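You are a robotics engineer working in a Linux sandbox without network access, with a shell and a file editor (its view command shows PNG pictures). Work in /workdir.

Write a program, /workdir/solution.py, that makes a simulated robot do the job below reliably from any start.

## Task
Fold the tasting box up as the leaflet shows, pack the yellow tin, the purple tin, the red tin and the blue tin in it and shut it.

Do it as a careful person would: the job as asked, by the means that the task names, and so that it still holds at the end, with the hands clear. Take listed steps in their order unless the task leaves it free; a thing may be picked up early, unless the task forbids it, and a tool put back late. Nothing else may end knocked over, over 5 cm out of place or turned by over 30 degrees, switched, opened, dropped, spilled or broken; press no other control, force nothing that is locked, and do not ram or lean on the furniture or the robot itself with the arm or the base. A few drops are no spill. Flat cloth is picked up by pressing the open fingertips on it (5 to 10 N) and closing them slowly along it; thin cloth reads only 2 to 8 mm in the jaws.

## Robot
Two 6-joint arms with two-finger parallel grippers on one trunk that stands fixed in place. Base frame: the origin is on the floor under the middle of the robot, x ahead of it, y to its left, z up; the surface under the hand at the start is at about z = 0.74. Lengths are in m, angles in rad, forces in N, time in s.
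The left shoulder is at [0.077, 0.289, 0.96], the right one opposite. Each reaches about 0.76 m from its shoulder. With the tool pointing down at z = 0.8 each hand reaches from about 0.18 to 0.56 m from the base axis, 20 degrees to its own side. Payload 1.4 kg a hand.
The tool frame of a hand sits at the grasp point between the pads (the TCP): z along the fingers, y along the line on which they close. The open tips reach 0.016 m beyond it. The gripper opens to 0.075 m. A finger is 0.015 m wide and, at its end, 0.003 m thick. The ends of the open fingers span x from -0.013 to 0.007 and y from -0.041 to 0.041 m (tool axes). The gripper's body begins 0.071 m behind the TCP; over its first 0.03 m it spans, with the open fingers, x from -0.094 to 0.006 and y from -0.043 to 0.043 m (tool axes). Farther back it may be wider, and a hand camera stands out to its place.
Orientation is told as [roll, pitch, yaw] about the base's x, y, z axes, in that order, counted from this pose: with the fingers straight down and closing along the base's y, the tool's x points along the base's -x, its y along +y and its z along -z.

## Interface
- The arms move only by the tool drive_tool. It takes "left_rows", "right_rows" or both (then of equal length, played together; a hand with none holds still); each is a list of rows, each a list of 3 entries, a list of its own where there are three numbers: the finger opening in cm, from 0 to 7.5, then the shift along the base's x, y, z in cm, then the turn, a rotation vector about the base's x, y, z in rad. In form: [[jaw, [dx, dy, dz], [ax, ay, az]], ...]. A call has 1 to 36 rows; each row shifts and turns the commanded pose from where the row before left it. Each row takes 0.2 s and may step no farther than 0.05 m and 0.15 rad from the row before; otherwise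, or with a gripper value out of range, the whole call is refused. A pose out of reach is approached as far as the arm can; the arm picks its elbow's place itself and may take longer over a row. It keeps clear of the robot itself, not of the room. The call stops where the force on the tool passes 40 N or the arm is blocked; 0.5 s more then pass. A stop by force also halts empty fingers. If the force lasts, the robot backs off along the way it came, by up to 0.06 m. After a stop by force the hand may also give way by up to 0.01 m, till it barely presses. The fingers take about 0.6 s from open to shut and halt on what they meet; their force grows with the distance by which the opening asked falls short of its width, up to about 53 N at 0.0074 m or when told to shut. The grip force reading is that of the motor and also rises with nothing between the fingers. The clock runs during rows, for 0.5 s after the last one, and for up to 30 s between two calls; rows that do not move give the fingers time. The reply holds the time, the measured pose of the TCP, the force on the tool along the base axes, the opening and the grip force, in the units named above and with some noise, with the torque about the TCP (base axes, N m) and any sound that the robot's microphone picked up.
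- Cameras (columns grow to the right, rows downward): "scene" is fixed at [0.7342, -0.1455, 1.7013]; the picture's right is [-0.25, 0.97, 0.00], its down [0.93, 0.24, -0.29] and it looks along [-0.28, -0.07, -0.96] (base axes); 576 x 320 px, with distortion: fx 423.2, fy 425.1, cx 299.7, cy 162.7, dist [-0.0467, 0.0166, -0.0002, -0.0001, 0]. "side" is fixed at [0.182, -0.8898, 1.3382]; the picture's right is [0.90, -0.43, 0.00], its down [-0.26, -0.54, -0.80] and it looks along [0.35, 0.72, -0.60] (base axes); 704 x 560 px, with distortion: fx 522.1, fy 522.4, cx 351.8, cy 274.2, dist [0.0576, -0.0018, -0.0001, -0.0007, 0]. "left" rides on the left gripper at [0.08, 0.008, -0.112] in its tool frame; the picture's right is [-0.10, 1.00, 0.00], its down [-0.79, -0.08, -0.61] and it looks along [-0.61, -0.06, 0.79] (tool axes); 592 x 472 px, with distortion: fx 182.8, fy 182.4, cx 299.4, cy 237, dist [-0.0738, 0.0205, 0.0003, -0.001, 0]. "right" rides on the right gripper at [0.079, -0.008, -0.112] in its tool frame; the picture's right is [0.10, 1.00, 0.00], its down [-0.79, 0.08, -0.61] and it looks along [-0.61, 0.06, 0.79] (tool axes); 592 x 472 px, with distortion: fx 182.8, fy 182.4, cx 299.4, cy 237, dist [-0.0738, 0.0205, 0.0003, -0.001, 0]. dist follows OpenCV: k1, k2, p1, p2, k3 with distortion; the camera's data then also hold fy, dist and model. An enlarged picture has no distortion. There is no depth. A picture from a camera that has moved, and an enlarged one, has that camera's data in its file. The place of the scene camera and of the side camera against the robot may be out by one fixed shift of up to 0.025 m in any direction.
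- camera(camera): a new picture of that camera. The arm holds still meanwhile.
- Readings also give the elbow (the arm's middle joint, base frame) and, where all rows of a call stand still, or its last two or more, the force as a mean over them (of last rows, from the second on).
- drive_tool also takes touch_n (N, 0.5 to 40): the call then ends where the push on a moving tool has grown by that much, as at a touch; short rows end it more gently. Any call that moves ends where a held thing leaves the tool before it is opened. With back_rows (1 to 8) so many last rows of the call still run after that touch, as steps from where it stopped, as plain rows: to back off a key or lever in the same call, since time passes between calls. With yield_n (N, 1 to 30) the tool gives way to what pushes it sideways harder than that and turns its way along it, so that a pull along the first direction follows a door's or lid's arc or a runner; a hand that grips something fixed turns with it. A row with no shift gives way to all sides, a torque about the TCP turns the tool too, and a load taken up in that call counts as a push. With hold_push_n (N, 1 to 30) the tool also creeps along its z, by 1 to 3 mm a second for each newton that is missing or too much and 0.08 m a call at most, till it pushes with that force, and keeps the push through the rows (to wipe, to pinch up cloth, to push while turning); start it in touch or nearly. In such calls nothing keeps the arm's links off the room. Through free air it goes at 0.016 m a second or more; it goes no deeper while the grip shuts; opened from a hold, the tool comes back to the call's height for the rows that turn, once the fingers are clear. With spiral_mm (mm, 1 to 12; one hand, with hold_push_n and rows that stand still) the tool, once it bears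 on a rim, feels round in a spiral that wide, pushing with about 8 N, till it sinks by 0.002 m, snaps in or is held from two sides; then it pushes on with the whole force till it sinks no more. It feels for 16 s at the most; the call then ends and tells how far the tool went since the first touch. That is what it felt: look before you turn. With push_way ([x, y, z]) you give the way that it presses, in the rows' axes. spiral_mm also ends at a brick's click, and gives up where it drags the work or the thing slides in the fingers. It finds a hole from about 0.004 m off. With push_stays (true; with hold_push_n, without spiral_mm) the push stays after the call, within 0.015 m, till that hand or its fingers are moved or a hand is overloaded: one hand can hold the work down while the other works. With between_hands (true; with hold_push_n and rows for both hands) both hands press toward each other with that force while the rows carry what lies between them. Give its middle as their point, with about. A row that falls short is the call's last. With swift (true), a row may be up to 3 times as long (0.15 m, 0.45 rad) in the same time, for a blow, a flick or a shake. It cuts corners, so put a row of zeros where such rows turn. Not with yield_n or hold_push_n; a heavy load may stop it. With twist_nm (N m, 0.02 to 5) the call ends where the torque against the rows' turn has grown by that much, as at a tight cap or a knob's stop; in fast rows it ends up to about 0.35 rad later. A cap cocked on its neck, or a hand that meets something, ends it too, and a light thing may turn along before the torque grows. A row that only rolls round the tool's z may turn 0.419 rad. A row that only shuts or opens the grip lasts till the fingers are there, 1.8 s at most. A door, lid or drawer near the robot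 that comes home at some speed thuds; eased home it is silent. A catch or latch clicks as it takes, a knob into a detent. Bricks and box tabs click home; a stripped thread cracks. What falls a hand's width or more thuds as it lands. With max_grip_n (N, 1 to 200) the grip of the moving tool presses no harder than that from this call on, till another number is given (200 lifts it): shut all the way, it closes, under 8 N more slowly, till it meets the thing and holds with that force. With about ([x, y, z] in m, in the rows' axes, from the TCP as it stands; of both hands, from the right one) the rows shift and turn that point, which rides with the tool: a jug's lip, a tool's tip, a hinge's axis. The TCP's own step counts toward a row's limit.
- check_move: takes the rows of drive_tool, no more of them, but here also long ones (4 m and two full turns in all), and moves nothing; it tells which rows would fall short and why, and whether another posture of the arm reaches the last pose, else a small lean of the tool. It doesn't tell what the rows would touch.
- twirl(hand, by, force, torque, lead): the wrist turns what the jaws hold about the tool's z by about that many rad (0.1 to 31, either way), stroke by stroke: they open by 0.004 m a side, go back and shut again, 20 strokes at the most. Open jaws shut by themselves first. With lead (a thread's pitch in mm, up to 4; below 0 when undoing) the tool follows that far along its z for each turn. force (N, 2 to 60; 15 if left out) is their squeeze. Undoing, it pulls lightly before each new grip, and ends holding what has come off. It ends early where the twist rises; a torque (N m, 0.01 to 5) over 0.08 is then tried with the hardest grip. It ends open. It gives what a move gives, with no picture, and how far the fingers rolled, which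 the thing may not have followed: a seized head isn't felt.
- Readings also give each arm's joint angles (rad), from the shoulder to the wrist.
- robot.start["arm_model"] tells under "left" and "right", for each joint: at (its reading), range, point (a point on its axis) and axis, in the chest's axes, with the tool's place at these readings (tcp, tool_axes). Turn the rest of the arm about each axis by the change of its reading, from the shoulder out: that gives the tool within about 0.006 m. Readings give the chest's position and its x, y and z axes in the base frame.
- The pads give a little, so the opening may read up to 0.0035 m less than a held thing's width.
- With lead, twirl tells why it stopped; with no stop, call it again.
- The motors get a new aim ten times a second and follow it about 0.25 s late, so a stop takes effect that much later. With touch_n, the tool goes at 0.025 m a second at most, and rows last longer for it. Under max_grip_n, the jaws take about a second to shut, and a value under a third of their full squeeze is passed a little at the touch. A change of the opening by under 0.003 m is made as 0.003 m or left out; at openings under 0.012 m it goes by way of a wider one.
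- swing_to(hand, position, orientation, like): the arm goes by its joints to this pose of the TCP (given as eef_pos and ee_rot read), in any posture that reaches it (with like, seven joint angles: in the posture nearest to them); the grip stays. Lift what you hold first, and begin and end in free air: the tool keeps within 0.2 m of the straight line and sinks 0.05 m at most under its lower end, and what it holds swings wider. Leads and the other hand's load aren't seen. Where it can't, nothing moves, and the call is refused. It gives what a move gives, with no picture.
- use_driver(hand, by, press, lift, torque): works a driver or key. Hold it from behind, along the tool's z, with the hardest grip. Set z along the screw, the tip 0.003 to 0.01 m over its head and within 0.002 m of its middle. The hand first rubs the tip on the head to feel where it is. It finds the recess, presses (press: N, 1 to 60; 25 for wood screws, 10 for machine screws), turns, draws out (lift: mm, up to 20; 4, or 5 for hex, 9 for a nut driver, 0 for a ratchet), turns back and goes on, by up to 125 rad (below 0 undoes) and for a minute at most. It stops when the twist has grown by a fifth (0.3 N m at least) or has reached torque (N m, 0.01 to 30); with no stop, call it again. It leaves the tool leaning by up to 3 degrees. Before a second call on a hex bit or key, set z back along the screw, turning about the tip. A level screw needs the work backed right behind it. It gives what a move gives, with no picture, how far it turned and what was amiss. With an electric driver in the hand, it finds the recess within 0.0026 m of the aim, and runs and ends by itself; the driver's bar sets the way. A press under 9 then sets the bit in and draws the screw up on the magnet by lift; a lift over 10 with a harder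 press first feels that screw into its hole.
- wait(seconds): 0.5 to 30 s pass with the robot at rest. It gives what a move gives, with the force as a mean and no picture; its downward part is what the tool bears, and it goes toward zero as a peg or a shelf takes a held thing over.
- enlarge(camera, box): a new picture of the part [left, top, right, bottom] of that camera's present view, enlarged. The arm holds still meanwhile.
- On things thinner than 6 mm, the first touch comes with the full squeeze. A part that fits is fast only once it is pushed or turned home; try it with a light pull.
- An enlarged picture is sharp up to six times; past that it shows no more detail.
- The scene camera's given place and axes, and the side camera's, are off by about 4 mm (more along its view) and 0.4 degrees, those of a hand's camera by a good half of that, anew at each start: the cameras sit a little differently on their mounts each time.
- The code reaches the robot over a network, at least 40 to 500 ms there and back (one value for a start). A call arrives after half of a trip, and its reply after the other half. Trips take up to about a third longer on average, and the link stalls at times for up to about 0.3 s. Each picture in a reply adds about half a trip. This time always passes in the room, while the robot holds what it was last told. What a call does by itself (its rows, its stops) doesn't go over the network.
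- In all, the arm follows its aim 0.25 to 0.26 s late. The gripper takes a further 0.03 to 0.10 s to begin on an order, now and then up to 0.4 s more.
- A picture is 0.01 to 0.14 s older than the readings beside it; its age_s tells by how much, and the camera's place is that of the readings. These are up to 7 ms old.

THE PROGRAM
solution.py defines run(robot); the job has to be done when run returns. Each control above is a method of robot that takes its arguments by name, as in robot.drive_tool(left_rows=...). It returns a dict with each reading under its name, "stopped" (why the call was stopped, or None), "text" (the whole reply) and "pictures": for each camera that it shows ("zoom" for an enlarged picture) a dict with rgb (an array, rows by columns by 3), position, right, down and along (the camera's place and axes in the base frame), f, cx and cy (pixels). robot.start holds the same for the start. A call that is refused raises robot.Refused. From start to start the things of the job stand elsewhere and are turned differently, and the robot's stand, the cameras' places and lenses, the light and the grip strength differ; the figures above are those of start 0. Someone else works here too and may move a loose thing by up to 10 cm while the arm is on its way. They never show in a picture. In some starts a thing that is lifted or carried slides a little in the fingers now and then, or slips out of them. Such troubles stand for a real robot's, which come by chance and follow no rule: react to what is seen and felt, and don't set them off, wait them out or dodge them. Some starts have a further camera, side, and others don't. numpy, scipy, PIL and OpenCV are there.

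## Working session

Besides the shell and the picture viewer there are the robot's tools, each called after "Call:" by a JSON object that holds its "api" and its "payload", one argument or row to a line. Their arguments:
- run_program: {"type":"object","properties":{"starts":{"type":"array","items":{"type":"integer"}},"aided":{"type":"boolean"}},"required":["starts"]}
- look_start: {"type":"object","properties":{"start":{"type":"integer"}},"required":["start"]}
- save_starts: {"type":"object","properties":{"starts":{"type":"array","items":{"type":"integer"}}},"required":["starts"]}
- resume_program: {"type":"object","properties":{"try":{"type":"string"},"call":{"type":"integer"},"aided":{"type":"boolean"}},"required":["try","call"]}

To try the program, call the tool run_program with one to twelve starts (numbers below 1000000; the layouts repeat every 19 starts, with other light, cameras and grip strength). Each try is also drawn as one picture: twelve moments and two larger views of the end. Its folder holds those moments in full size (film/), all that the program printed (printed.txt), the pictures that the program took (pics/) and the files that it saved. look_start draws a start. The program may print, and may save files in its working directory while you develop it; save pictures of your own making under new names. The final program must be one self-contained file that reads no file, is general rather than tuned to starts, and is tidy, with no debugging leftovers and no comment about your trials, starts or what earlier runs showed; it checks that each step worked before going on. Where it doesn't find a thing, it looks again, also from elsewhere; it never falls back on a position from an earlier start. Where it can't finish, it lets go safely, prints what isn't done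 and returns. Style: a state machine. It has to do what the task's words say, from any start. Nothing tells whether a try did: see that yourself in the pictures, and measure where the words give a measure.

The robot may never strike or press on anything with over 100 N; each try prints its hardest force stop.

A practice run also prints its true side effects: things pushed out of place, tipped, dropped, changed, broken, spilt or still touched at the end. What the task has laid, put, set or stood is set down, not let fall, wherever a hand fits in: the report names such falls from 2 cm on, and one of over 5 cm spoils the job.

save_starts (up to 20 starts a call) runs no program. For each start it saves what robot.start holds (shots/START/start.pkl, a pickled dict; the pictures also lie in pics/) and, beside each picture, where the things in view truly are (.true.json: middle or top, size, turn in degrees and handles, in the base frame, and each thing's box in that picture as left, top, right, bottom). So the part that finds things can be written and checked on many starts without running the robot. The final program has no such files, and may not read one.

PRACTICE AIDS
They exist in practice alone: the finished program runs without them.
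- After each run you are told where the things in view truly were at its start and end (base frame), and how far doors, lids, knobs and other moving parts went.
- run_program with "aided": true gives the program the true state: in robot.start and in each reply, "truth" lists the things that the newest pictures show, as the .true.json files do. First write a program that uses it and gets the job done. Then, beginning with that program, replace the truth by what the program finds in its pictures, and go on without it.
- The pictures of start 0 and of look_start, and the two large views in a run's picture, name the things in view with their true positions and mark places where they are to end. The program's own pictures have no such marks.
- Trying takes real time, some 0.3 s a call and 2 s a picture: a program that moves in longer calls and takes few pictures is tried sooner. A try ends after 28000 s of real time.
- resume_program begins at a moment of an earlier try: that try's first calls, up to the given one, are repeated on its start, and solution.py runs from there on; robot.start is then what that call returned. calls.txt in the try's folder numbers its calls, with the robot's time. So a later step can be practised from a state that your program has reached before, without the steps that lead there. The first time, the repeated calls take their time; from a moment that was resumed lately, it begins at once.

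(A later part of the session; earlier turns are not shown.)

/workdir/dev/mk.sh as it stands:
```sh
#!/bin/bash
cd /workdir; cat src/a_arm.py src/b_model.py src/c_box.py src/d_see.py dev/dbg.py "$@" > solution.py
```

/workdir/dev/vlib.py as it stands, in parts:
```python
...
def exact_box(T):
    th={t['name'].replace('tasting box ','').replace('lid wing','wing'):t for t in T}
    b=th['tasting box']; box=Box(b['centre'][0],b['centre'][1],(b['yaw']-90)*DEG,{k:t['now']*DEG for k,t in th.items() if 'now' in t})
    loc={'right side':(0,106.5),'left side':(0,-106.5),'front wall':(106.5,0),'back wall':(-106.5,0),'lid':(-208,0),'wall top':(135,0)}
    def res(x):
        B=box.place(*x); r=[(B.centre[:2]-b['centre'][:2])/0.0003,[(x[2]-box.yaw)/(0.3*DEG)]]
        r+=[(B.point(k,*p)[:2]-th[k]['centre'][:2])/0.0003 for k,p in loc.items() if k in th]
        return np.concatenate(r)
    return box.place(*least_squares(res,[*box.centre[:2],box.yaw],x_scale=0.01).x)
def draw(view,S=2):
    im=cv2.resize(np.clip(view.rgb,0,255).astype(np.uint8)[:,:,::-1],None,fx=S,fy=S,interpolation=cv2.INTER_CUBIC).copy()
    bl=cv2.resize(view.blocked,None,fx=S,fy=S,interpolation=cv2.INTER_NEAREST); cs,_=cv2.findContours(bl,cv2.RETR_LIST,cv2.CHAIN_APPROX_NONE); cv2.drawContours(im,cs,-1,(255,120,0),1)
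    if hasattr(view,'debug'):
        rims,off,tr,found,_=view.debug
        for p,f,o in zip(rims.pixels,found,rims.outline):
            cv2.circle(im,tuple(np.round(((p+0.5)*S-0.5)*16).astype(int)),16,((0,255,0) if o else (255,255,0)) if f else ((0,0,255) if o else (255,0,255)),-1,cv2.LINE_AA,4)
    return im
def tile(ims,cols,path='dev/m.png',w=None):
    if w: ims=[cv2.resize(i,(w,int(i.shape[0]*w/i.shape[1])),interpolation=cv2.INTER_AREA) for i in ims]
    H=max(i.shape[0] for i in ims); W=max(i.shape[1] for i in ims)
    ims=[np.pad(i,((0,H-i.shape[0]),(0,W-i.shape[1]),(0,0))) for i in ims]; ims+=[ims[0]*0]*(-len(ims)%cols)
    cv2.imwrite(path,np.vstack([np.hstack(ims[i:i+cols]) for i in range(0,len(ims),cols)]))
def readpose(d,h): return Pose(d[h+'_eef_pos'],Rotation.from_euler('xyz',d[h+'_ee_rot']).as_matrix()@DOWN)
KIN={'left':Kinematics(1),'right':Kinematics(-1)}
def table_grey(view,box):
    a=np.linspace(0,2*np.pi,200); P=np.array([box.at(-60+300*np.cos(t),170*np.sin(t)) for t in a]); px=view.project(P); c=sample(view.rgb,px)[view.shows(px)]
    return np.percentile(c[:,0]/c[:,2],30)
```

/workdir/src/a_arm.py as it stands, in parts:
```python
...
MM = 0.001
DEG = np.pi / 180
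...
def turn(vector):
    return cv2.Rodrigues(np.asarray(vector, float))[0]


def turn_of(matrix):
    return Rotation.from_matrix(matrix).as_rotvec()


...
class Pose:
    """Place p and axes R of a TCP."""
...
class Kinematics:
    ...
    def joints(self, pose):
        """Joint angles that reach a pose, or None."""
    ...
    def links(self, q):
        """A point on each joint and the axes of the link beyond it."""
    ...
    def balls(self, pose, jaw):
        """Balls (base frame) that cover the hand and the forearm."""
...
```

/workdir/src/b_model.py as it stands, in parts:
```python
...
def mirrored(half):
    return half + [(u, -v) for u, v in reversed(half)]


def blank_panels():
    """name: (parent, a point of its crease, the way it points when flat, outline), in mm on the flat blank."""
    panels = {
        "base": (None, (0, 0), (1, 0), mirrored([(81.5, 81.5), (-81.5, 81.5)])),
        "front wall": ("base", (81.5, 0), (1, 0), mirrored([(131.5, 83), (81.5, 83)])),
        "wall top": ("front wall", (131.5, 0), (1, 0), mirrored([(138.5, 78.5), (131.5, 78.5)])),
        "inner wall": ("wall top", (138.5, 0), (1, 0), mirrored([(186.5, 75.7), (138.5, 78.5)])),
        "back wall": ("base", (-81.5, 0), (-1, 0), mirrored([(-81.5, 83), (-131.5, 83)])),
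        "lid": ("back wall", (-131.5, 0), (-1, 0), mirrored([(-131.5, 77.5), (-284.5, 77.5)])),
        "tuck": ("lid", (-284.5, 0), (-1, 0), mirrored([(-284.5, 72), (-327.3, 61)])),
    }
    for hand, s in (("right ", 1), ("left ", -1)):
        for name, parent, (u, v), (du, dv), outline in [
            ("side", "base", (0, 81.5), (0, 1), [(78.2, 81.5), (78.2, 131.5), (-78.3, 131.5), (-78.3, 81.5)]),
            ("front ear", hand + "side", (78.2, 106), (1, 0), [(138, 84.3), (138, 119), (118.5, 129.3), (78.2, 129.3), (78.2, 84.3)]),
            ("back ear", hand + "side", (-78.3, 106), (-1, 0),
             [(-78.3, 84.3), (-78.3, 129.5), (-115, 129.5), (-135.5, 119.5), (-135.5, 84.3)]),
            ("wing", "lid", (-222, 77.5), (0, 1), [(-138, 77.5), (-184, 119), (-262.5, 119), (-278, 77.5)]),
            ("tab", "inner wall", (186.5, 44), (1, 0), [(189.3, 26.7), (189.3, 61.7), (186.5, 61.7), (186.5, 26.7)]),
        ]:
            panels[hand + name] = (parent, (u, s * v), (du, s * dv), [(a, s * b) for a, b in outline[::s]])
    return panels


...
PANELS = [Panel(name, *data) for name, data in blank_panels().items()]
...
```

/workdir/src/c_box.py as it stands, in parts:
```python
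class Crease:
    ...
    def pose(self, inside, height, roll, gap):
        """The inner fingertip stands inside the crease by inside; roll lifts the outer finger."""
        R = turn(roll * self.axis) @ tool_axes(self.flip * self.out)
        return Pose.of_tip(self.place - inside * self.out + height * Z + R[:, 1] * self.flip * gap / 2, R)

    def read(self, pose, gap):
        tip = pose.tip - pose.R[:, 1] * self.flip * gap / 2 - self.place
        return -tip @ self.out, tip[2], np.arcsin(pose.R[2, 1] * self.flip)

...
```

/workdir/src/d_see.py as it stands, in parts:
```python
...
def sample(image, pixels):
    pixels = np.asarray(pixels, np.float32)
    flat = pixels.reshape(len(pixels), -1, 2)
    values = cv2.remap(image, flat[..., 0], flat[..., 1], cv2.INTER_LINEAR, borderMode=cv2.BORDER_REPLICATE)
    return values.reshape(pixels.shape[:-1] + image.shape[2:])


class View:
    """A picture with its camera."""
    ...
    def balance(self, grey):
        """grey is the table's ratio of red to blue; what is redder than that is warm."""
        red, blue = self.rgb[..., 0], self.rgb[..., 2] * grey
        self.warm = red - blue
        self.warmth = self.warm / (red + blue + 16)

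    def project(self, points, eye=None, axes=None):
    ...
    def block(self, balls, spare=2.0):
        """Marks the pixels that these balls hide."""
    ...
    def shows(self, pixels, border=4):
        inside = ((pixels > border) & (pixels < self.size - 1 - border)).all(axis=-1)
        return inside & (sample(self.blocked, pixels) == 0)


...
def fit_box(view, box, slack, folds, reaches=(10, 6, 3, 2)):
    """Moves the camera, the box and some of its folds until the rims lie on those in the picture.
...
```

Call:
{"api": "run_program", "payload": {
  "starts": [7,14],
  "aided": true
}}

```text
start 7: the program ran to its end; ended at 106 s after 66 calls; force stops 0; side effects: none; picture: runs/026_start7/film.png
truly, at the start (base frame, m): tasting box middle [0.398, -0.071, 0.741], turned 160.0 degrees; tin middle [0.63, 0.222, 0.756], turned 114.0 degrees; tasting box inside top [0.397, -0.072, 0.743], turned 160.0 degrees; tin middle [0.432, 0.213, 0.756], turned -101.0 degrees; tin middle [0.398, 0.382, 0.756], turned 32.0 degrees; tin middle [0.54, 0.317, 0.756], turned -172.0 degrees; tasting box right side middle [0.297, -0.034, 0.741], turned to -0.0 degrees (shut 90.0, open 0.0); tasting box right back ear middle [0.261, -0.134, 0.741], turned to 0.0 degrees (shut 90.0, open 0.0); tasting box right front ear middle [0.334, 0.067, 0.741], turned to -0.0 degrees (shut 90.0, open 0.0); tasting box back wall middle [0.361, -0.171, 0.741], turned to -0.0 degrees (shut 90.0, open 0.0); tasting box front wall middle [0.434, 0.03, 0.741], turned to -0.0 degrees (shut 90.0, open 0.0); tasting box right lid wing middle [0.235, -0.237, 0.741], turned to 0.0 degrees (shut 90.0, open 0.0); tasting box wall top middle [0.444, 0.056, 0.741], turned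 to -0.0 degrees (shut 90.0, open 0.0); tasting box inner wall middle [0.453, 0.083, 0.741], turned to -0.0 degrees (shut 90.0, open 0.0); tasting box lid middle [0.327, -0.267, 0.741], turned to -0.0 degrees (shut 90.0, open 0.0); tasting box left side middle [0.498, -0.107, 0.741], turned to -0.0 degrees (shut 90.0, open 0.0)
truly, at the end (base frame, m): tasting box middle [0.398, -0.071, 0.742], turned 160.0 degrees; tin middle [0.63, 0.222, 0.756], turned 114.0 degrees; tasting box inside top [0.397, -0.072, 0.743], turned 160.0 degrees; tin middle [0.432, 0.213, 0.756], turned -101.0 degrees; tin middle [0.398, 0.382, 0.756], turned 32.0 degrees; tin middle [0.54, 0.317, 0.756], turned -172.0 degrees; tasting box lid flap middle [0.294, -0.358, 0.741], turned to 0.0 degrees (shut 90.0, open 0.0); tasting box right front ear middle [0.334, 0.067, 0.742], turned to -0.0 degrees (shut 90.0, open 0.0); tasting box lid middle [0.327, -0.267, 0.742], turned to -0.0 degrees (shut 90.0, open 0.0); tasting box right lid wing middle [0.235, -0.237, 0.742], turned to -0.0 degrees (shut 90.0, open 0.0); tasting box inner wall middle [0.453, 0.083, 0.742], turned to -0.0 degrees (shut 90.0, open 0.0); tasting box left lid wing middle [0.416, -0.302, 0.742], turned to 0.0 degrees (shut 90.0, open 0.0); tasting box wall top middle [0.444, 0.056, 0.742], turned to -0.0 degrees (shut 90.0, open 0.0); tasting box front wall middle [0.434, 0.03, 0.742], turned to 0.0 degrees (shut 90.0, open 0.0); tasting box right side middle [0.297, -0.034, 0.742], turned to 0.0 degrees (shut 90.0, open 0.0)
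truly, parts that move: tasting box right side turns from 90 (shut) to 0 (open) degrees: -0 at the start, -0 to -0 on the way, 0 at the end; tasting box right back ear turns from 90 (shut) to 0 (open) degrees: 0 at the start, 0 to 0 on the way, 0 at the end; tasting box right front ear turns from 90 (shut) to 0 (open) degrees: -0 at the start, -0 to -0 on the way, -0 at the end; tasting box back wall turns from 90 (shut) to 0 (open) degrees: -0 at the start, -0 to -0 on the way, 0 at the end; tasting box front wall turns from 90 (shut) to 0 (open) degrees: -0 at the start, -0 to -0 on the way, 0 at the end; tasting box right lid wing turns from 90 (shut) to 0 (open) degrees: 0 at the start, 0 to 0 on the way, -0 at the end; tasting box wall top turns from 90 (shut) to 0 (open) degrees: -0 at the start, -0 to -0 on the way, -0 at the end; tasting box inner wall turns from 90 (shut) to 0 (open) degrees: -0 at the start, -0 to -0 on the way, -0 at the end

start 14: the program ran to its end; ended at 116 s after 66 calls; force stops 0; side effects: none; picture: runs/026_start14/film.png
truly, at the start (base frame, m): tasting box middle [0.311, -0.061, 0.741], turned 169.0 degrees; tin middle [0.237, 0.182, 0.756], turned 109.0 degrees; tasting box inside top [0.311, -0.063, 0.743], turned 169.0 degrees; tin middle [0.337, 0.193, 0.756], turned 121.0 degrees; tin middle [0.447, 0.299, 0.756], turned 118.0 degrees; tin middle [0.488, 0.197, 0.756], turned 111.0 degrees; tasting box right side middle [0.207, -0.04, 0.741], turned to -0.0 degrees (shut 90.0, open 0.0); tasting box back wall middle [0.29, -0.166, 0.741], turned to -0.0 degrees (shut 90.0, open 0.0); tasting box right back ear middle [0.186, -0.144, 0.741], turned to 0.0 degrees (shut 90.0, open 0.0);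 tasting box front wall middle [0.332, 0.044, 0.741], turned to -0.0 degrees (shut 90.0, open 0.0); tasting box right front ear middle [0.228, 0.065, 0.741], turned to -0.0 degrees (shut 90.0, open 0.0); tasting box wall top middle [0.338, 0.071, 0.741], turned to -0.0 degrees (shut 90.0, open 0.0); tasting box left side middle [0.416, -0.082, 0.741], turned to -0.0 degrees (shut 90.0, open 0.0); tasting box inner wall middle [0.343, 0.099, 0.741], turned to 0.0 degrees (shut 90.0, open 0.0); tasting box left back ear middle [0.395, -0.186, 0.741], turned to 0.0 degrees (shut 90.0, open 0.0); tasting box left front ear middle [0.437, 0.023, 0.741], turned to -0.0 degrees (shut 90.0, open 0.0)
truly, at the end (base frame, m): tasting box middle [0.311, -0.061, 0.742], turned 169.0 degrees; tin middle [0.237, 0.182, 0.756], turned 109.0 degrees; tasting box inside top [0.311, -0.063, 0.743], turned 169.0 degrees; tin middle [0.337, 0.193, 0.756], turned 121.0 degrees; tin middle [0.447, 0.299, 0.756], turned 118.0 degrees; tin middle [0.488, 0.197, 0.756], turned 111.0 degrees; tasting box lid flap middle [0.251, -0.361, 0.741], turned to -0.0 degrees (shut 90.0, open 0.0); tasting box inner wall middle [0.343, 0.099, 0.742], turned to -0.0 degrees (shut 90.0, open 0.0); tasting box wall top middle [0.338, 0.071, 0.742], turned to -0.0 degrees (shut 90.0, open 0.0); tasting box right front ear middle [0.228, 0.065, 0.742], turned to 0.0 degrees (shut 90.0, open 0.0); tasting box front wall middle [0.332, 0.043, 0.742], turned to 0.0 degrees (shut 90.0, open 0.0); tasting box lid middle [0.27, -0.266, 0.742], turned to -0.0 degrees (shut 90.0, open 0.0); tasting box right lid wing middle [0.175, -0.25, 0.741], turned to -0.0 degrees (shut 90.0, open 0.0); tasting box left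 lid wing middle [0.364, -0.288, 0.742], turned to 0.0 degrees (shut 90.0, open 0.0); tasting box left front ear middle [0.437, 0.023, 0.742], turned to 0.0 degrees (shut 90.0, open 0.0); tasting box right side middle [0.207, -0.04, 0.742], turned to 0.0 degrees (shut 90.0, open 0.0)
truly, parts that move: tasting box right side turns from 90 (shut) to 0 (open) degrees: -0 at the start, -0 to -0 on the way, 0 at the end; tasting box back wall turns from 90 (shut) to 0 (open) degrees: -0 at the start, -0 to -0 on the way, 0 at the end; tasting box right back ear turns from 90 (shut) to 0 (open) degrees: 0 at the start, 0 to 0 on the way, 0 at the end; tasting box front wall turns from 90 (shut) to 0 (open) degrees: -0 at the start, -0 to -0 on the way, 0 at the end; tasting box right front ear turns from 90 (shut) to 0 (open) degrees: -0 at the start, -0 to -0 on the way, 0 at the end; tasting box wall top turns from 90 (shut) to 0 (open) degrees: -0 at the start, -0 to -0 on the way, -0 at the end; tasting box left side turns from 90 (shut) to 0 (open) degrees: -0 at the start, -0 to -0 on the way, 0 at the end; tasting box inner wall turns from 90 (shut) to 0 (open) degrees: 0 at the start, 0 to 0 on the way, -0 at the end
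```

```bash
cd /workdir; sed -i "s/replace('lid wing','wing')/replace('lid wing','wing').replace('lid flap','tuck')/" dev/vlib.py; cat > dev/v2.py <<'E'
exec(open('dev/vlib.py').read())
rect=[]
for n in (7,14):
    L=pickle.load(open(f'runs/026_start{n}/log.pkl','rb')); box=exact_box(L[-4]['reply']['truth'])
    for e in L[-3:]:
        v=View(list(e['reply']['pictures'].values())[0]); v.balance(table_grey(v,box))
        b,q,_=fit_box(v,box,(0.02,0.4*DEG,1e-5,1e-5),{},(40,20,14,10,6,3,2))
        U,V=np.meshgrid(np.arange(-340,200,1/3.5),np.arange(-140,140,1/3.5)); P=box.centre+(U[...,None]*box.u+V[...,None]*box.v)*MM+0.002*Z
        px=v.project(P); rect.append((sample(v.rgb,px),v.shows(px)))
    if n==7: im=sum(a*m[...,None] for a,m in rect)/np.maximum(1,sum(m*1.0 for a,m in rect))[...,None]
im=np.clip(im*1.4,0,255).astype(np.uint8)[:,:,::-1].copy()
for p in PANELS:
    for c in p.corners: cv2.circle(im,(int((c[0]*1000+340)*3.5),int((c[1]*1000+140)*3.5)),2,(0,0,255),-1)
    for c in p.rim: cv2.circle(im,(int(round((c[0]*1000+340)*3.5)),int(round((c[1]*1000+140)*3.5))),1,(255,0,0),-1)
cv2.imwrite('dev/m.png',im)
E
python3 dev/v2.py
```

```text
(no output)
```

View /workdir/dev/m.png

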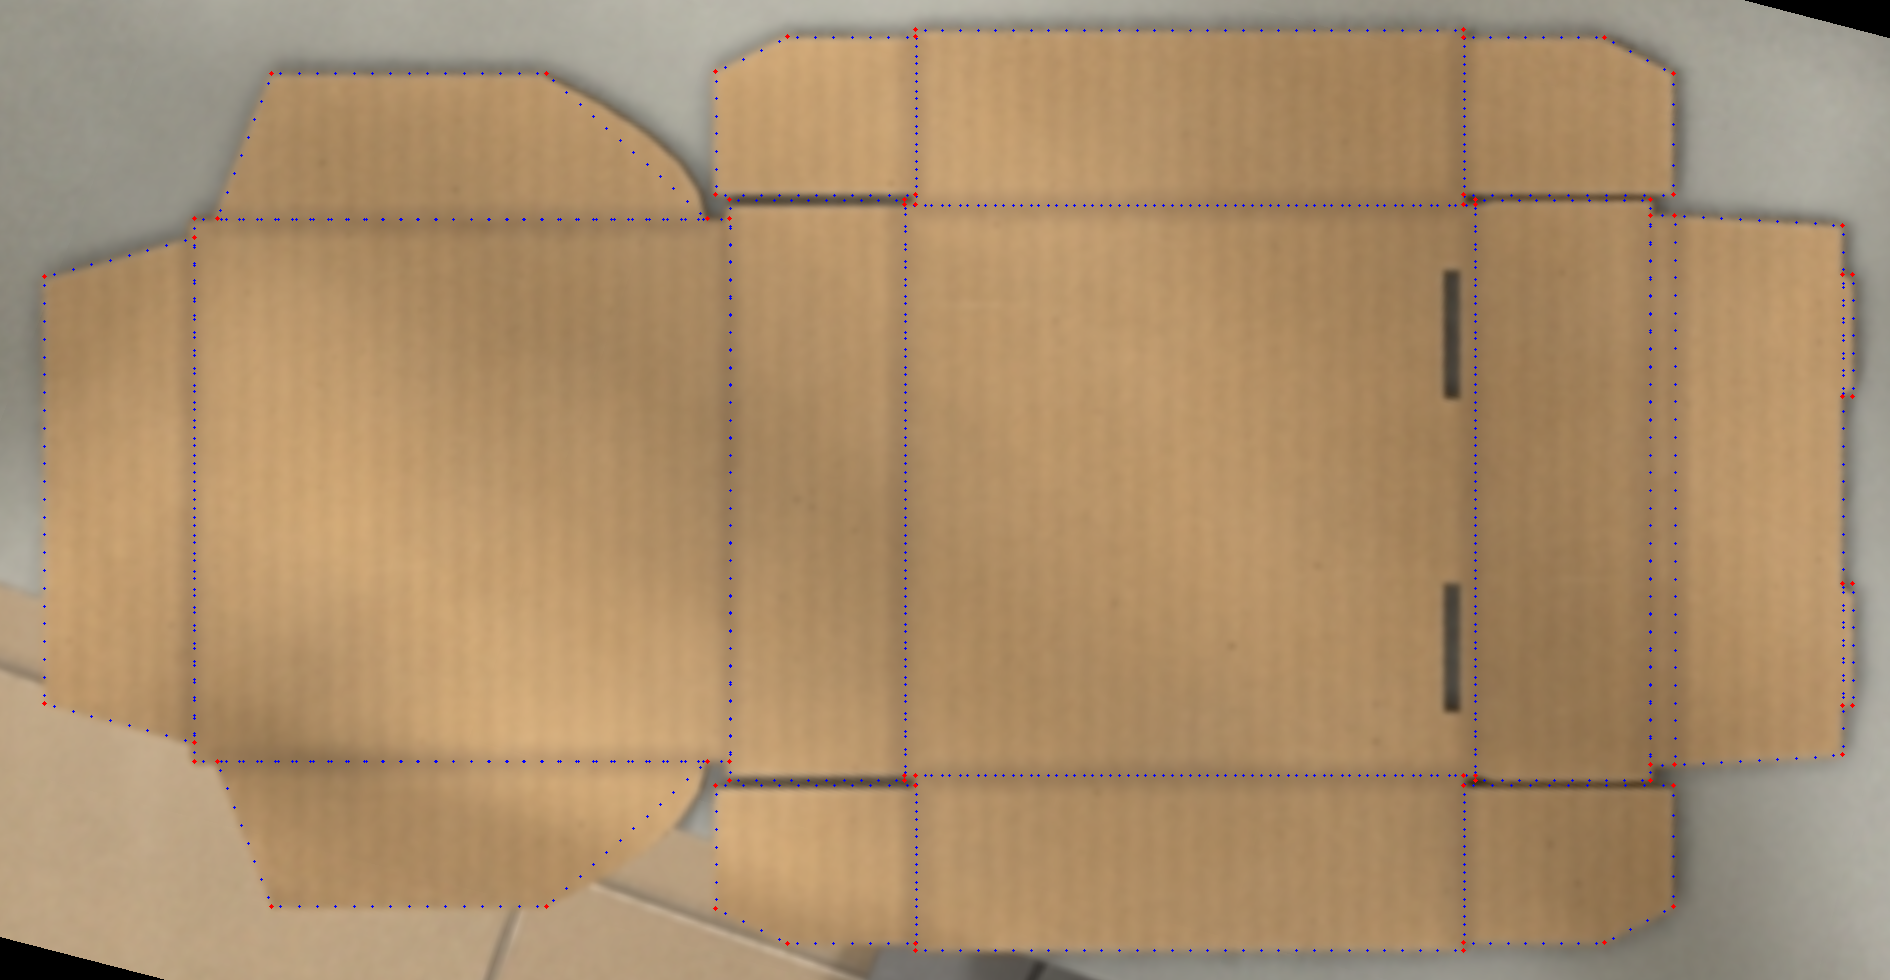

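```bash
cd /workdir; python3 - <<'E'
s=open('src/b_model.py').read()
s=s.replace('''[(-138, 77.5), (-184, 119), (-262.5, 119), (-278, 77.5)]),''','''
             [(-138, 77.5), (-140.7, 86.3), (-147, 95.5), (-157, 104.6), (-170, 112.8), (-184, 119), (-262.5, 119), (-278, 77.5)]),''').replace('(0, 1), \n','(0, 1),\n')
s=s.replace("mirrored([(-81.5, 83), (-131.5, 83)])","mirrored([(-81.5, 81.5), (-131.5, 81.5)])")
open('src/b_model.py','w').write(s)
E
cat > dev/v3.py <<'E'
exec(open('dev/vlib.py').read())
out={}
for n in (7,14):
    L=pickle.load(open(f'runs/026_start{n}/log.pkl','rb')); box=exact_box(L[-4]['reply']['truth']); ims=[]
    for e in L:
        if e['tag'] not in('free','load'): continue
        cam=e['cam']; d=e['reading']; v=View(e['reply']['pictures'][cam])
        for h in KIN: v.block(KIN[h].balls(readpose(d,h),0.075),2 if h==cam else 12)
        v.balance(table_grey(v,box)); e0,a0=v.eye,v.axes
        b,q,_=fit_box(v,box,(0.02,4*DEG,1e-5,1e-5),{},(20,14,10,6,3,2))
        p=readpose(d,cam); dR=v.axes@a0.T; dt=v.eye+dR@(p.tip-e0)-p.tip
        print(n,cam[0],e['tag'],'q%.2f'%q,np.round(KIN[cam].joints(p),1),'dR',np.round(turn_of(dR)/DEG,1),'tool',np.round(p.R.T@turn_of(dR)/DEG,1),'dtip',np.round(dt*1000,1),np.round(v.debug[4][:3]*1e3,1))
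        out.setdefault((n,cam),[]).append((e['tag'],q,p.p,p.R,dR,dt,v.debug[4][:6],e['push']))
        ims.append(draw(v,1))
    if n==7: tile(ims[:12],4,w=490)
pickle.dump(out,open('dev/kerr.pkl','wb'))
E
python3 dev/v3.py
```

```text
7 r free q0.96 [0.3 0.2 2.2 0.6 0.3 0.1] dR [-1.5  1.4 -1.4] tool [1.5 1.1 1.7] dtip [-0.8 -3.6 -1.2] [1.3 0.9 1.1]
7 r free q0.95 [ 0.7  0.6  1.5  1.1 -0.5 -0.2] dR [-1.6 -0.7 -1.3] tool [1.4 1.3 0.9] dtip [ 2.3 -4.8  1.6] [4.2 1.5 1.9]
7 r free q0.98 [ 0.8  0.5  1.6  0.7 -0.3  0.3] dR [-1.5 -0.  -1.5] tool [1.8 0.9 0.7] dtip [ 0.9 -7.8 -2. ] [1.7 3.5 1.5]
7 r free q0.89 [ 0.6  0.7  1.4  1.4 -0.4  0.8] dR [-1.9 -0.9 -0.6] tool [ 1.8 -0.7  1.1] dtip [ 4.7 -1.9  2. ] [1.9 1.1 1.3]
7 r free q0.90 [ 0.7  0.4  1.8  0.7 -0.1 -0.6] dR [-1.5  0.5 -1.7] tool [0.2 2.  1.2] dtip [ 0.1 -8.4 -1.4] [3.1 1.3 0.8]
7 r free q0.94 [ 1.1  1.   1.1  1.2 -0.6 -0.3] dR [-1.5 -1.5 -1. ] tool [1.6 1.7 0.6] dtip [ 4.3 -5.2 -0.4] [2.4 3.6 3. ]
7 r free q0.98 [ 1.   0.7  1.6  0.8 -0.6  0.4] dR [-1.5 -1.1 -1. ] tool [2.1 0.2 0.2] dtip [ 2.8 -6.4 -1.1] [0.6 1.9 1.4]
7 r free q0.95 [ 0.2  0.2  2.1  0.7  0.4 -0.1] dR [-1.4  1.6 -1.4] tool [1.2 1.3 1.9] dtip [-1.5 -3.9 -1. ] [2.  1.1 1. ]
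7 r free q0.86 [ 0.3  0.8  1.5  1.2  0.5 -0.3] dR [-2.3  1.1 -0.8] tool [1.1 1.4 2. ] dtip [ 2.7 -5.   2. ] [3.5 1.3 0.6]
7 r free q0.98 [ 0.4  0.1  2.5 -0.1  0.1 -0.8] dR [-0.7  1.7 -1.6] tool [-0.4  1.8  1.6] dtip [-0.7 -7.4 -4.8] [1.7 0.8 0.6]
7 r free q0.94 [0.2 0.2 2.2 0.3 0.2 0.6] dR [-0.9  1.4 -1.7] tool [1.8 0.3 1.5] dtip [-1.  -1.3 -1.5] [1.2 1.8 0.7]
7 r free q0.78 [ 0.6  0.7  1.5  0.9  0.  -0.6] dR [-1.9  0.1 -1.3] tool [0.6 1.8 1.3] dtip [-0.1 -6.2  1.5] [2.9 1.1 0.5]
7 r free q0.72 [ 0.6  0.8  1.5  0.8  0.  -0.6] dR [-2.  -1.  -1.1] tool [1.6 1.5 1.1] dtip [-1.7 -6.5  1.1] [2.7 1.1 0.4]
7 r load q0.76 [ 0.6  0.8  1.6  0.7  0.  -0.6] dR [-2.2 -1.1 -1.2] tool [1.8 1.7 1.1] dtip [ 0.4 -7.7  4.1] [2.1 0.9 0.3]
7 r load q0.75 [ 0.6  0.8  1.6  0.8  0.  -0.6] dR [-2.1 -2.1 -1.2] tool [2.7 1.3 1.2] dtip [ 4.5 -7.8  4.9] [2.8 1.  0.3]
7 r load q0.78 [ 0.6  0.8  1.6  0.8  0.  -0.6] dR [-1.4 -1.6 -1. ] tool [2.  0.7 1. ] dtip [ 3.1 -2.6  5.2] [3.4 1.1 0.3]
7 l free q0.93 [-0.6  0.9  1.2  0.9 -0.5 -0.2] dR [ 2.8 -0.1 -0.4] tool [-2.5  1.2  0. ] dtip [ 0.4  7.6 -4.5] [0.9 1.  1.1]
7 l free q0.92 [-0.9  0.8  1.3  0.5 -0.  -0.1] dR [ 2.7 -0.4  0.1] tool [-1.9  1.7  1. ] dtip [ 2.9  9.9 -7.7] [1.6 0.9 0.7]
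7 l free q0.95 [-0.6  0.7  1.2  0.9 -0.2  0.3] dR [ 2.6 -0.3 -0.3] tool [-1.5  2.1  0.7] dtip [-0.7  7.4 -4.6] [2.1 1.3 1.3]
7 l free q0.84 [-1.   0.8  1.3  0.9 -0.1  0.9] dR [ 2.2 -1.1 -0.6] tool [-0.4  2.4  0.7] dtip [ 5.9 10.8 -2.7] [2.6 2.2 1.6]
7 l free q0.93 [-0.8  0.5  1.8  0.3 -0.  -1.1] dR [ 3.  -0.3 -0.1] tool [-2.7 -0.7  1.1] dtip [ 0.4  7.7 -8.7] [0.6 0.9 0.7]
7 l free q0.95 [-0.6  0.6  1.6  0.3 -0.2 -1.4] dR [3.1 0.5 0.1] tool [-2.8 -1.3  0.7] dtip [-0.4  2.7 -9.8] [3.  5.3 1.4]
7 l free q0.95 [-0.7  1.   1.   0.9 -0.3  0.6] dR [ 2.6 -0.2  0. ] tool [-0.8  2.5  0.1] dtip [ 2.5  9.1 -4.3] [1.3 0.8 0.5]
7 l free q0.94 [-0.8  0.5  1.7  0.3 -0.1  0.3] dR [ 2.5 -0.6  0.3] tool [-1.3  2.1  0.9] dtip [ 2.   9.9 -7.8] [1.6 1.1 1.2]
7 l free q0.96 [-0.8  0.8  1.3  0.6 -0.2  0.7] dR [ 2.6 -0.3 -0. ] tool [-0.2  2.5  0.6] dtip [ 1.7  7.6 -5.3] [1.8 0.8 0.5]
7 l free q0.83 [-1.   0.9  1.3  0.9  0.7  0.5] dR [ 2.5 -0.9 -0.8] tool [-1.4  1.8  1.6] dtip [6.3 6.1 3.8] [1.6 2.7 1.5]
7 l free q0.95 [-0.7  1.1  0.6  1.3 -0.2 -0.9] dR [ 2.9 -0.1 -0.8] tool [-2.9 -0.5  0.6] dtip [-1.2  6.7 -5.2] [1.2 1.  0.5]
14 r free q0.87 [ 0.3 -0.1  2.5  0.5  0.3  0.2] dR [ 1.2 -0.6  0.7] tool [-1.2 -0.5 -0.7] dtip [1.2 3.  5. ] [1.4 0.9 1.3]
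14 r free q0.95 [ 0.9  0.4  1.8  1.1 -0.4 -0. ] dR [ 0.6  1.  -0.3] tool [-1.2  0.2  0. ] dtip [-2.3  4.7 -4.1] [2.9 1.3 1.3]
14 r free q0.96 [0.2 0.6 1.6 1.1 0.6 0. ] dR [ 1.6 -1.2 -0.1] tool [-1.3 -1.2 -1. ] dtip [4. 2. 4.] [2.8 1.5 1.2]
14 r free q0.95 [ 1.   0.3  1.8  0.7 -0.4  0.5] dR [0.1 1.  0.9] tool [-0.9  0.7 -0.7] dtip [-1.7  1.5 -2.2] [2.1 4.  1.9]
14 r free q0.90 [ 0.7  0.5  1.7  1.3 -0.4  1. ] dR [ 1.   0.7 -0.7] tool [-0.8  1.1  0.2] dtip [ 1.1  7.8 -2.1] [1.9 1.2 1.2]
14 r free q0.93 [ 0.9  0.2  2.   0.6 -0.2 -0.4] dR [0.4 0.4 0.8] tool [-0.6 -0.4 -0.6] dtip [-4.7  1.8 -1.5] [3.4 1.6 0.9]
14 r free q0.96 [ 1.3  0.9  1.3  1.2 -0.6 -0. ] dR [-0.2  1.5 -0.4] tool [-1.5  0.6 -0.2] dtip [-2.1 -0.  -8.5] [1.8 2.7 2. ]
14 r free q0.74 [ 1.2  0.6  1.7  0.8 -0.6  0.7] dR [-0.3  1.4  0.4] tool [-0.7  1.  -0.8] dtip [-2.7  1.8 -5. ] [1.1 5.  3. ]
14 r free q0.97 [ 0.3 -0.1  2.4  0.7  0.4 -0. ] dR [ 1.3 -0.6  0.7] tool [-1.2 -0.7 -0.8] dtip [0.4 2.9 5.9] [1.9 1.  1.2]
14 r free q0.91 [ 0.4  0.6  1.9  0.9  0.5 -0.3] dR [ 1.7 -0.5 -0.5] tool [-1.2 -1.4 -0.5] dtip [5.5 2.9 2.1] [2.4 0.7 0.7]
14 r free q0.95 [ 0.6 -0.1  2.7 -0.1  0.  -0.6] dR [0.5 0.3 1.3] tool [-1.  -0.7 -0.7] dtip [-2.8  1.5  1.6] [1.4 0.6 0.6]
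14 r free q0.78 [ 0.8  0.5  1.8  0.8  0.  -0.6] dR [0.7 0.5 0.2] tool [-0.6 -0.6 -0.2] dtip [-2.8  2.5 -0.5] [2.8 1.  0.4]
14 r free q0.79 [ 0.8  0.6  1.9  0.6  0.  -0.6] dR [0.7 0.4 0.4] tool [-0.5 -0.6 -0.4] dtip [-3.2  2.7 -0.8] [2.6 0.7 0.3]
14 r load q0.84 [ 0.8  0.6  1.9  0.6 -0.  -0.6] dR [0.6 0.3 0.5] tool [-0.4 -0.5 -0.5] dtip [-1.3  2.5  0.9] [2.7 0.7 0.2]
14 r load q0.83 [ 0.8  0.6  1.9  0.6  0.  -0.6] dR [ 0.7 -0.4  0. ] tool [ 0.3 -0.7 -0. ] dtip [2.1 2.5 1.2] [2.9 0.7 0.2]
14 r load q0.84 [ 0.8  0.6  1.9  0.6 -0.  -0.6] dR [ 1.5 -0.3  0.4] tool [ 0.  -1.6 -0.4] dtip [0.9 7.6 1.5] [2.7 0.6 0.2]
14 l free q0.92 [-0.7  0.5  1.8  0.6 -0.5 -0.3] dR [-0.   2.8  3.6] tool [ 1.   0.5 -4.4] dtip [-2.4 -0.8 -3.6] [0.9 0.9 0.9]
14 l free q0.85 [-1.2  0.9  1.   1.2  0.5 -0.7] dR [-2.2  0.6  4.1] tool [ 0.9  1.3 -4.4] dtip [ -0.1   3.5 -11.1] [0.6 0.8 0.6]
14 l free q0.88 [-1.   0.6  1.7  0.3  0.  -0.2] dR [-1.5  3.   2.6] tool [ 1.3  0.8 -3.9] dtip [-4.3  0.4 -8. ] [2.  1.1 0.8]
14 l free q0.94 [-0.8  1.1  0.9  1.4 -0.2  0. ] dR [0.6 0.7 4.2] tool [ 1.1 -0.  -4.2] dtip [-4.5 -0.5 -7.3] [1.3 0.7 0.5]
14 l free q0.93 [-0.8  0.4  1.7  0.7 -0.2  0.2] dR [-1.1  2.4  3.3] tool [ 1.2  0.  -4. ] dtip [-6.  -0.5 -6.5] [1.9 1.  1. ]
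14 l free q0.85 [-0.7  1.   1.2  1.2 -0.7 -1.6] dR [1.1 2.  3.6] tool [ 0.2  1.3 -4. ] dtip [ 0.2 -0.1 -6.4] [2.  1.  0.6]
14 l free q0.98 [-1.2  0.6  1.6  0.8 -0.1  0.7] dR [-0.   2.   4.2] tool [ 1.4 -0.4 -4.4] dtip [-4.6  6.1 -8.9] [1.8 1.7 1.3]
14 l free q0.67 [-1.   0.3  2.1  0.2  0.  -1.2] dR [-1.5  3.1  2.7] tool [ 0.   1.6 -4. ] dtip [-0.5 -0.4 -5.3] [0.8 1.9 1. ]
14 l free q0.91 [-0.5  0.9  1.3  1.2 -0.7 -0.6] dR [1.  2.4 3.3] tool [ 1.   0.6 -4. ] dtip [-0.3 -3.5 -3.4] [1.8 1.3 0.9]
14 l free q0.91 [-0.7  0.4  2.   0.1 -0.2 -1.4] dR [-2.1  2.7  2.4] tool [ 0.2  1.2 -4. ] dtip [ 1.1  1.7 -4.4] [3.3 3.1 1.7]
14 l free q0.96 [-0.8  0.6  1.6  0.6 -0.3  0.5] dR [-0.4  2.6  3.7] tool [ 1.  -0.3 -4.4] dtip [-5.5  1.6 -6. ] [1.2 0.6 0.5]
```

```bash
cd /workdir; cat > dev/v4.py <<'E'
exec(open('dev/vlib.py').read())
D=pickle.load(open('dev/kerr.pkl','rb'))
def grav(K,q):
    Lk=K.links(q); P=K.pose(q)
    ms=[(1.2,(Lk[1][0]+Lk[2][0])/2,1),(1.0,(Lk[2][0]+Lk[3][0])/2,2),(0.45,Lk[4][0],3),(0.9,P.p+P.R@[-0.04,0,-0.11],5)]
    return np.array([sum(R[:,a]@np.cross(c-p,-9.8*m*Z) for m,c,j in ms if j>=i) for i,((p,R),a) in enumerate(zip(Lk,(2,1,1,1,2,0)))])
for mode in('off','off+cam','off+cam+sag','off+cam+sag+base'):
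  print(mode)
  for (n,h),E in D.items():
    K=KIN[h]; E=[e for e in E if e[0]=='free']
    def res(x):
        r=[]
        for _,ql,p,R,dR,dt,err,_ in E:
            P=Pose(p,R); q=K.joints(P); dq=x[:6].copy()
            if 'sag' in mode: g=grav(K,q); dq+=g*np.r_[[x[12]]*3,[x[13]]*3]
            T=K.pose(q+dq); Rc=T.R; tip=T.tip
            if 'cam' in mode: tip=tip+T.R@x[6:9]; Rc=T.R@turn(x[9:12])
            if 'base' in mode: Rc=turn(x[14:17])@Rc; tip=K.root+turn(x[14:17])@(tip-K.root)+x[17:20]
            r+=[(tip-P.tip-dt)/0.001,turn_of(Rc@(dR@R).T)/(0.3*DEG)]
        return np.concatenate(r+[x/np.r_[[0.05]*6,[0.002]*3,[0.003]*3,0.005,0.02,[0.01]*3,[0.003]*3]])
    s=least_squares(res,np.zeros(20),x_scale=0.01,loss='soft_l1'); r=res(s.x)[:-20].reshape(-1,6)
    print(n,h[0],np.round(s.x[:6]/DEG,1),np.round(s.x[6:9]*1e3,1),np.round(s.x[12:14]*1e3,1),np.round(s.x[14:17]/DEG,1),np.round(s.x[17:]*1e3,1),'rms mm',np.round(r[:,:3].std(0),1),'deg',np.round(r[:,3:].std(0)*0.3,2))
E
python3 dev/v4.py
```

```text
off
7 r [-0.2  0.6 -0.7  1.4 -1.4  1.1] [0. 0. 0.] [0. 0.] [0. 0. 0.] [0. 0. 0.] rms mm [1.6 1.7 1.3] deg [0.17 0.43 0.13]
7 l [-0.   0.6 -0.4  1.5  2.   0.9] [0. 0. 0.] [0. 0.] [0. 0. 0.] [0. 0. 0.] rms mm [1.9 1.7 1.2] deg [0.29 0.27 0.19]
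14 r [-0.2  0.1 -0.1 -0.2  1.4 -0.6] [0. 0. 0.] [0. 0.] [0. 0. 0.] [0. 0. 0.] rms mm [2.3 1.7 2.5] deg [0.25 0.31 0.25]
14 l [ 0.5  0.4  1.3 -1.4 -1.3 -3.7] [0. 0. 0.] [0. 0.] [0. 0. 0.] [0. 0. 0.] rms mm [1.4 1.6 0.5] deg [0.2  0.25 0.21]
off+cam
7 r [-0.3  0.8 -1.   1.5 -1.5  1. ] [ 0.7  1.3 -0.5] [0. 0.] [0. 0. 0.] [0. 0. 0.] rms mm [1.6 1.5 1. ] deg [0.17 0.44 0.14]
7 l [-0.   0.7 -0.7  1.7  1.8  0.9] [1.4 1.1 0.6] [0. 0.] [0. 0. 0.] [0. 0. 0.] rms mm [1.4 1.5 1. ] deg [0.2  0.19 0.17]
14 r [-0.8  0.6 -0.  -0.7  1.4 -1.2] [-0.   4.4 -3.5] [0. 0.] [0. 0. 0.] [0. 0. 0.] rms mm [1.2 1.2 1.1] deg [0.19 0.27 0.27]
14 l [ 0.6 -0.1  1.6 -1.2 -1.2 -3.6] [-0.2 -1.   2.6] [0. 0.] [0. 0. 0.] [0. 0. 0.] rms mm [1.  1.1 0.6] deg [0.17 0.25 0.21]
off+cam+sag
7 r [-0.3  0.9 -1.2  1.7 -1.5  1. ] [1.  1.5 0.4] [-0.1  8.9] [0. 0. 0.] [0. 0. 0.] rms mm [1.3 1.4 1. ] deg [0.27 0.38 0.14]
7 l [ 0.   1.2 -0.8  1.7  1.8  0.9] [2.  0.8 2. ] [-0.9 14. ] [0. 0. 0.] [0. 0. 0.] rms mm [1.  1.4 0.7] deg [0.22 0.23 0.17]
14 r [-0.6 -0.8 -0.7 -0.4  1.3 -1. ] [-0.5  3.5 -1.9] [ 2.8 11.1] [0. 0. 0.] [0. 0. 0.] rms mm [0.8 0.8 0.8] deg [0.22 0.25 0.28]
14 l [ 0.6 -0.9  1.2 -1.  -1.2 -3.6] [-0.3 -0.6  3.6] [1.3 3.5] [0. 0. 0.] [0. 0. 0.] rms mm [1.  1.  0.4] deg [0.19 0.23 0.21]
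off+cam+sag+base
7 r [ 0.3  0.1  0.4  1.  -1.1  1.7] [ 0.8  0.7 -1.8] [0.8 9.1] [ 0.  -0.8  0. ] [ 7.8 -0.3 -1.5] rms mm [1.  0.6 0.5] deg [0.11 0.32 0.11]
7 l [-0.5 -0.4  0.1  1.6  1.5  0.3] [2.1 1.  0.6] [0.5 7.9] [ 0.3 -0.5 -0. ] [ 7.1  0.3 -2.7] rms mm [0.8 0.8 0.3] deg [0.11 0.11 0.14]
14 r [-0.5 -0.  -0.4 -0.4  1.9 -0.8] [-1.2  2.3 -2.2] [ 1.5 12. ] [-0.3 -0.9 -0. ] [-0.4 -0.4 -0.9] rms mm [0.9 0.7 0.4] deg [0.13 0.19 0.16]
14 l [ 0.2 -0.8  0.5 -0.5 -1.4 -4.1] [-0.3 -0.6  5.6] [0.9 7.6] [ 0.2 -0.1  0. ] [ 1.4  4.5 -1. ] rms mm [0.8 0.8 0.3] deg [0.1  0.14 0.17]
```

```bash
cd /workdir; cat > dev/v5.py <<'E'
exec(open('dev/vlib.py').read())
ims=[]
for n in (7,14):
    L=pickle.load(open(f'runs/026_start{n}/log.pkl','rb'))
    e=[e for e in L if e['tag']=='tips'][0]; v=View(e['reply']['pictures']['zoom']); p=readpose(e['reading'],'right')
    print((v.eye-p.p)@p.R, v.focal, v.size)
    im=cv2.resize(np.clip(v.rgb*1.6,0,255).astype(np.uint8)[:,:,::-1],None,fx=1.5,fy=1.5).copy()
    for s in(-1,1):
        for x,y,z in[(7,37.5,16),(-5,37.5,16),(7,39.8,16),(7,37.5,0),(7,42,0),(-19.4,37.5,0),(7,37.5,-20),(7,44.8,-20),(-37,37.5,-20)]:
            cv2.circle(im,tuple(np.round(v.project(p.p+p.R@np.array([x,s*y,z])*MM)*1.5).astype(int)),2,(0,0,255),-1)
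    ims.append(im)
tile(ims,2)
E
python3 dev/v5.py
```

```text
[ 0.079 -0.007 -0.112] [521.9 521.9] [592 476]
[ 0.081 -0.008 -0.112] [521.9 521.9] [592 476]
```

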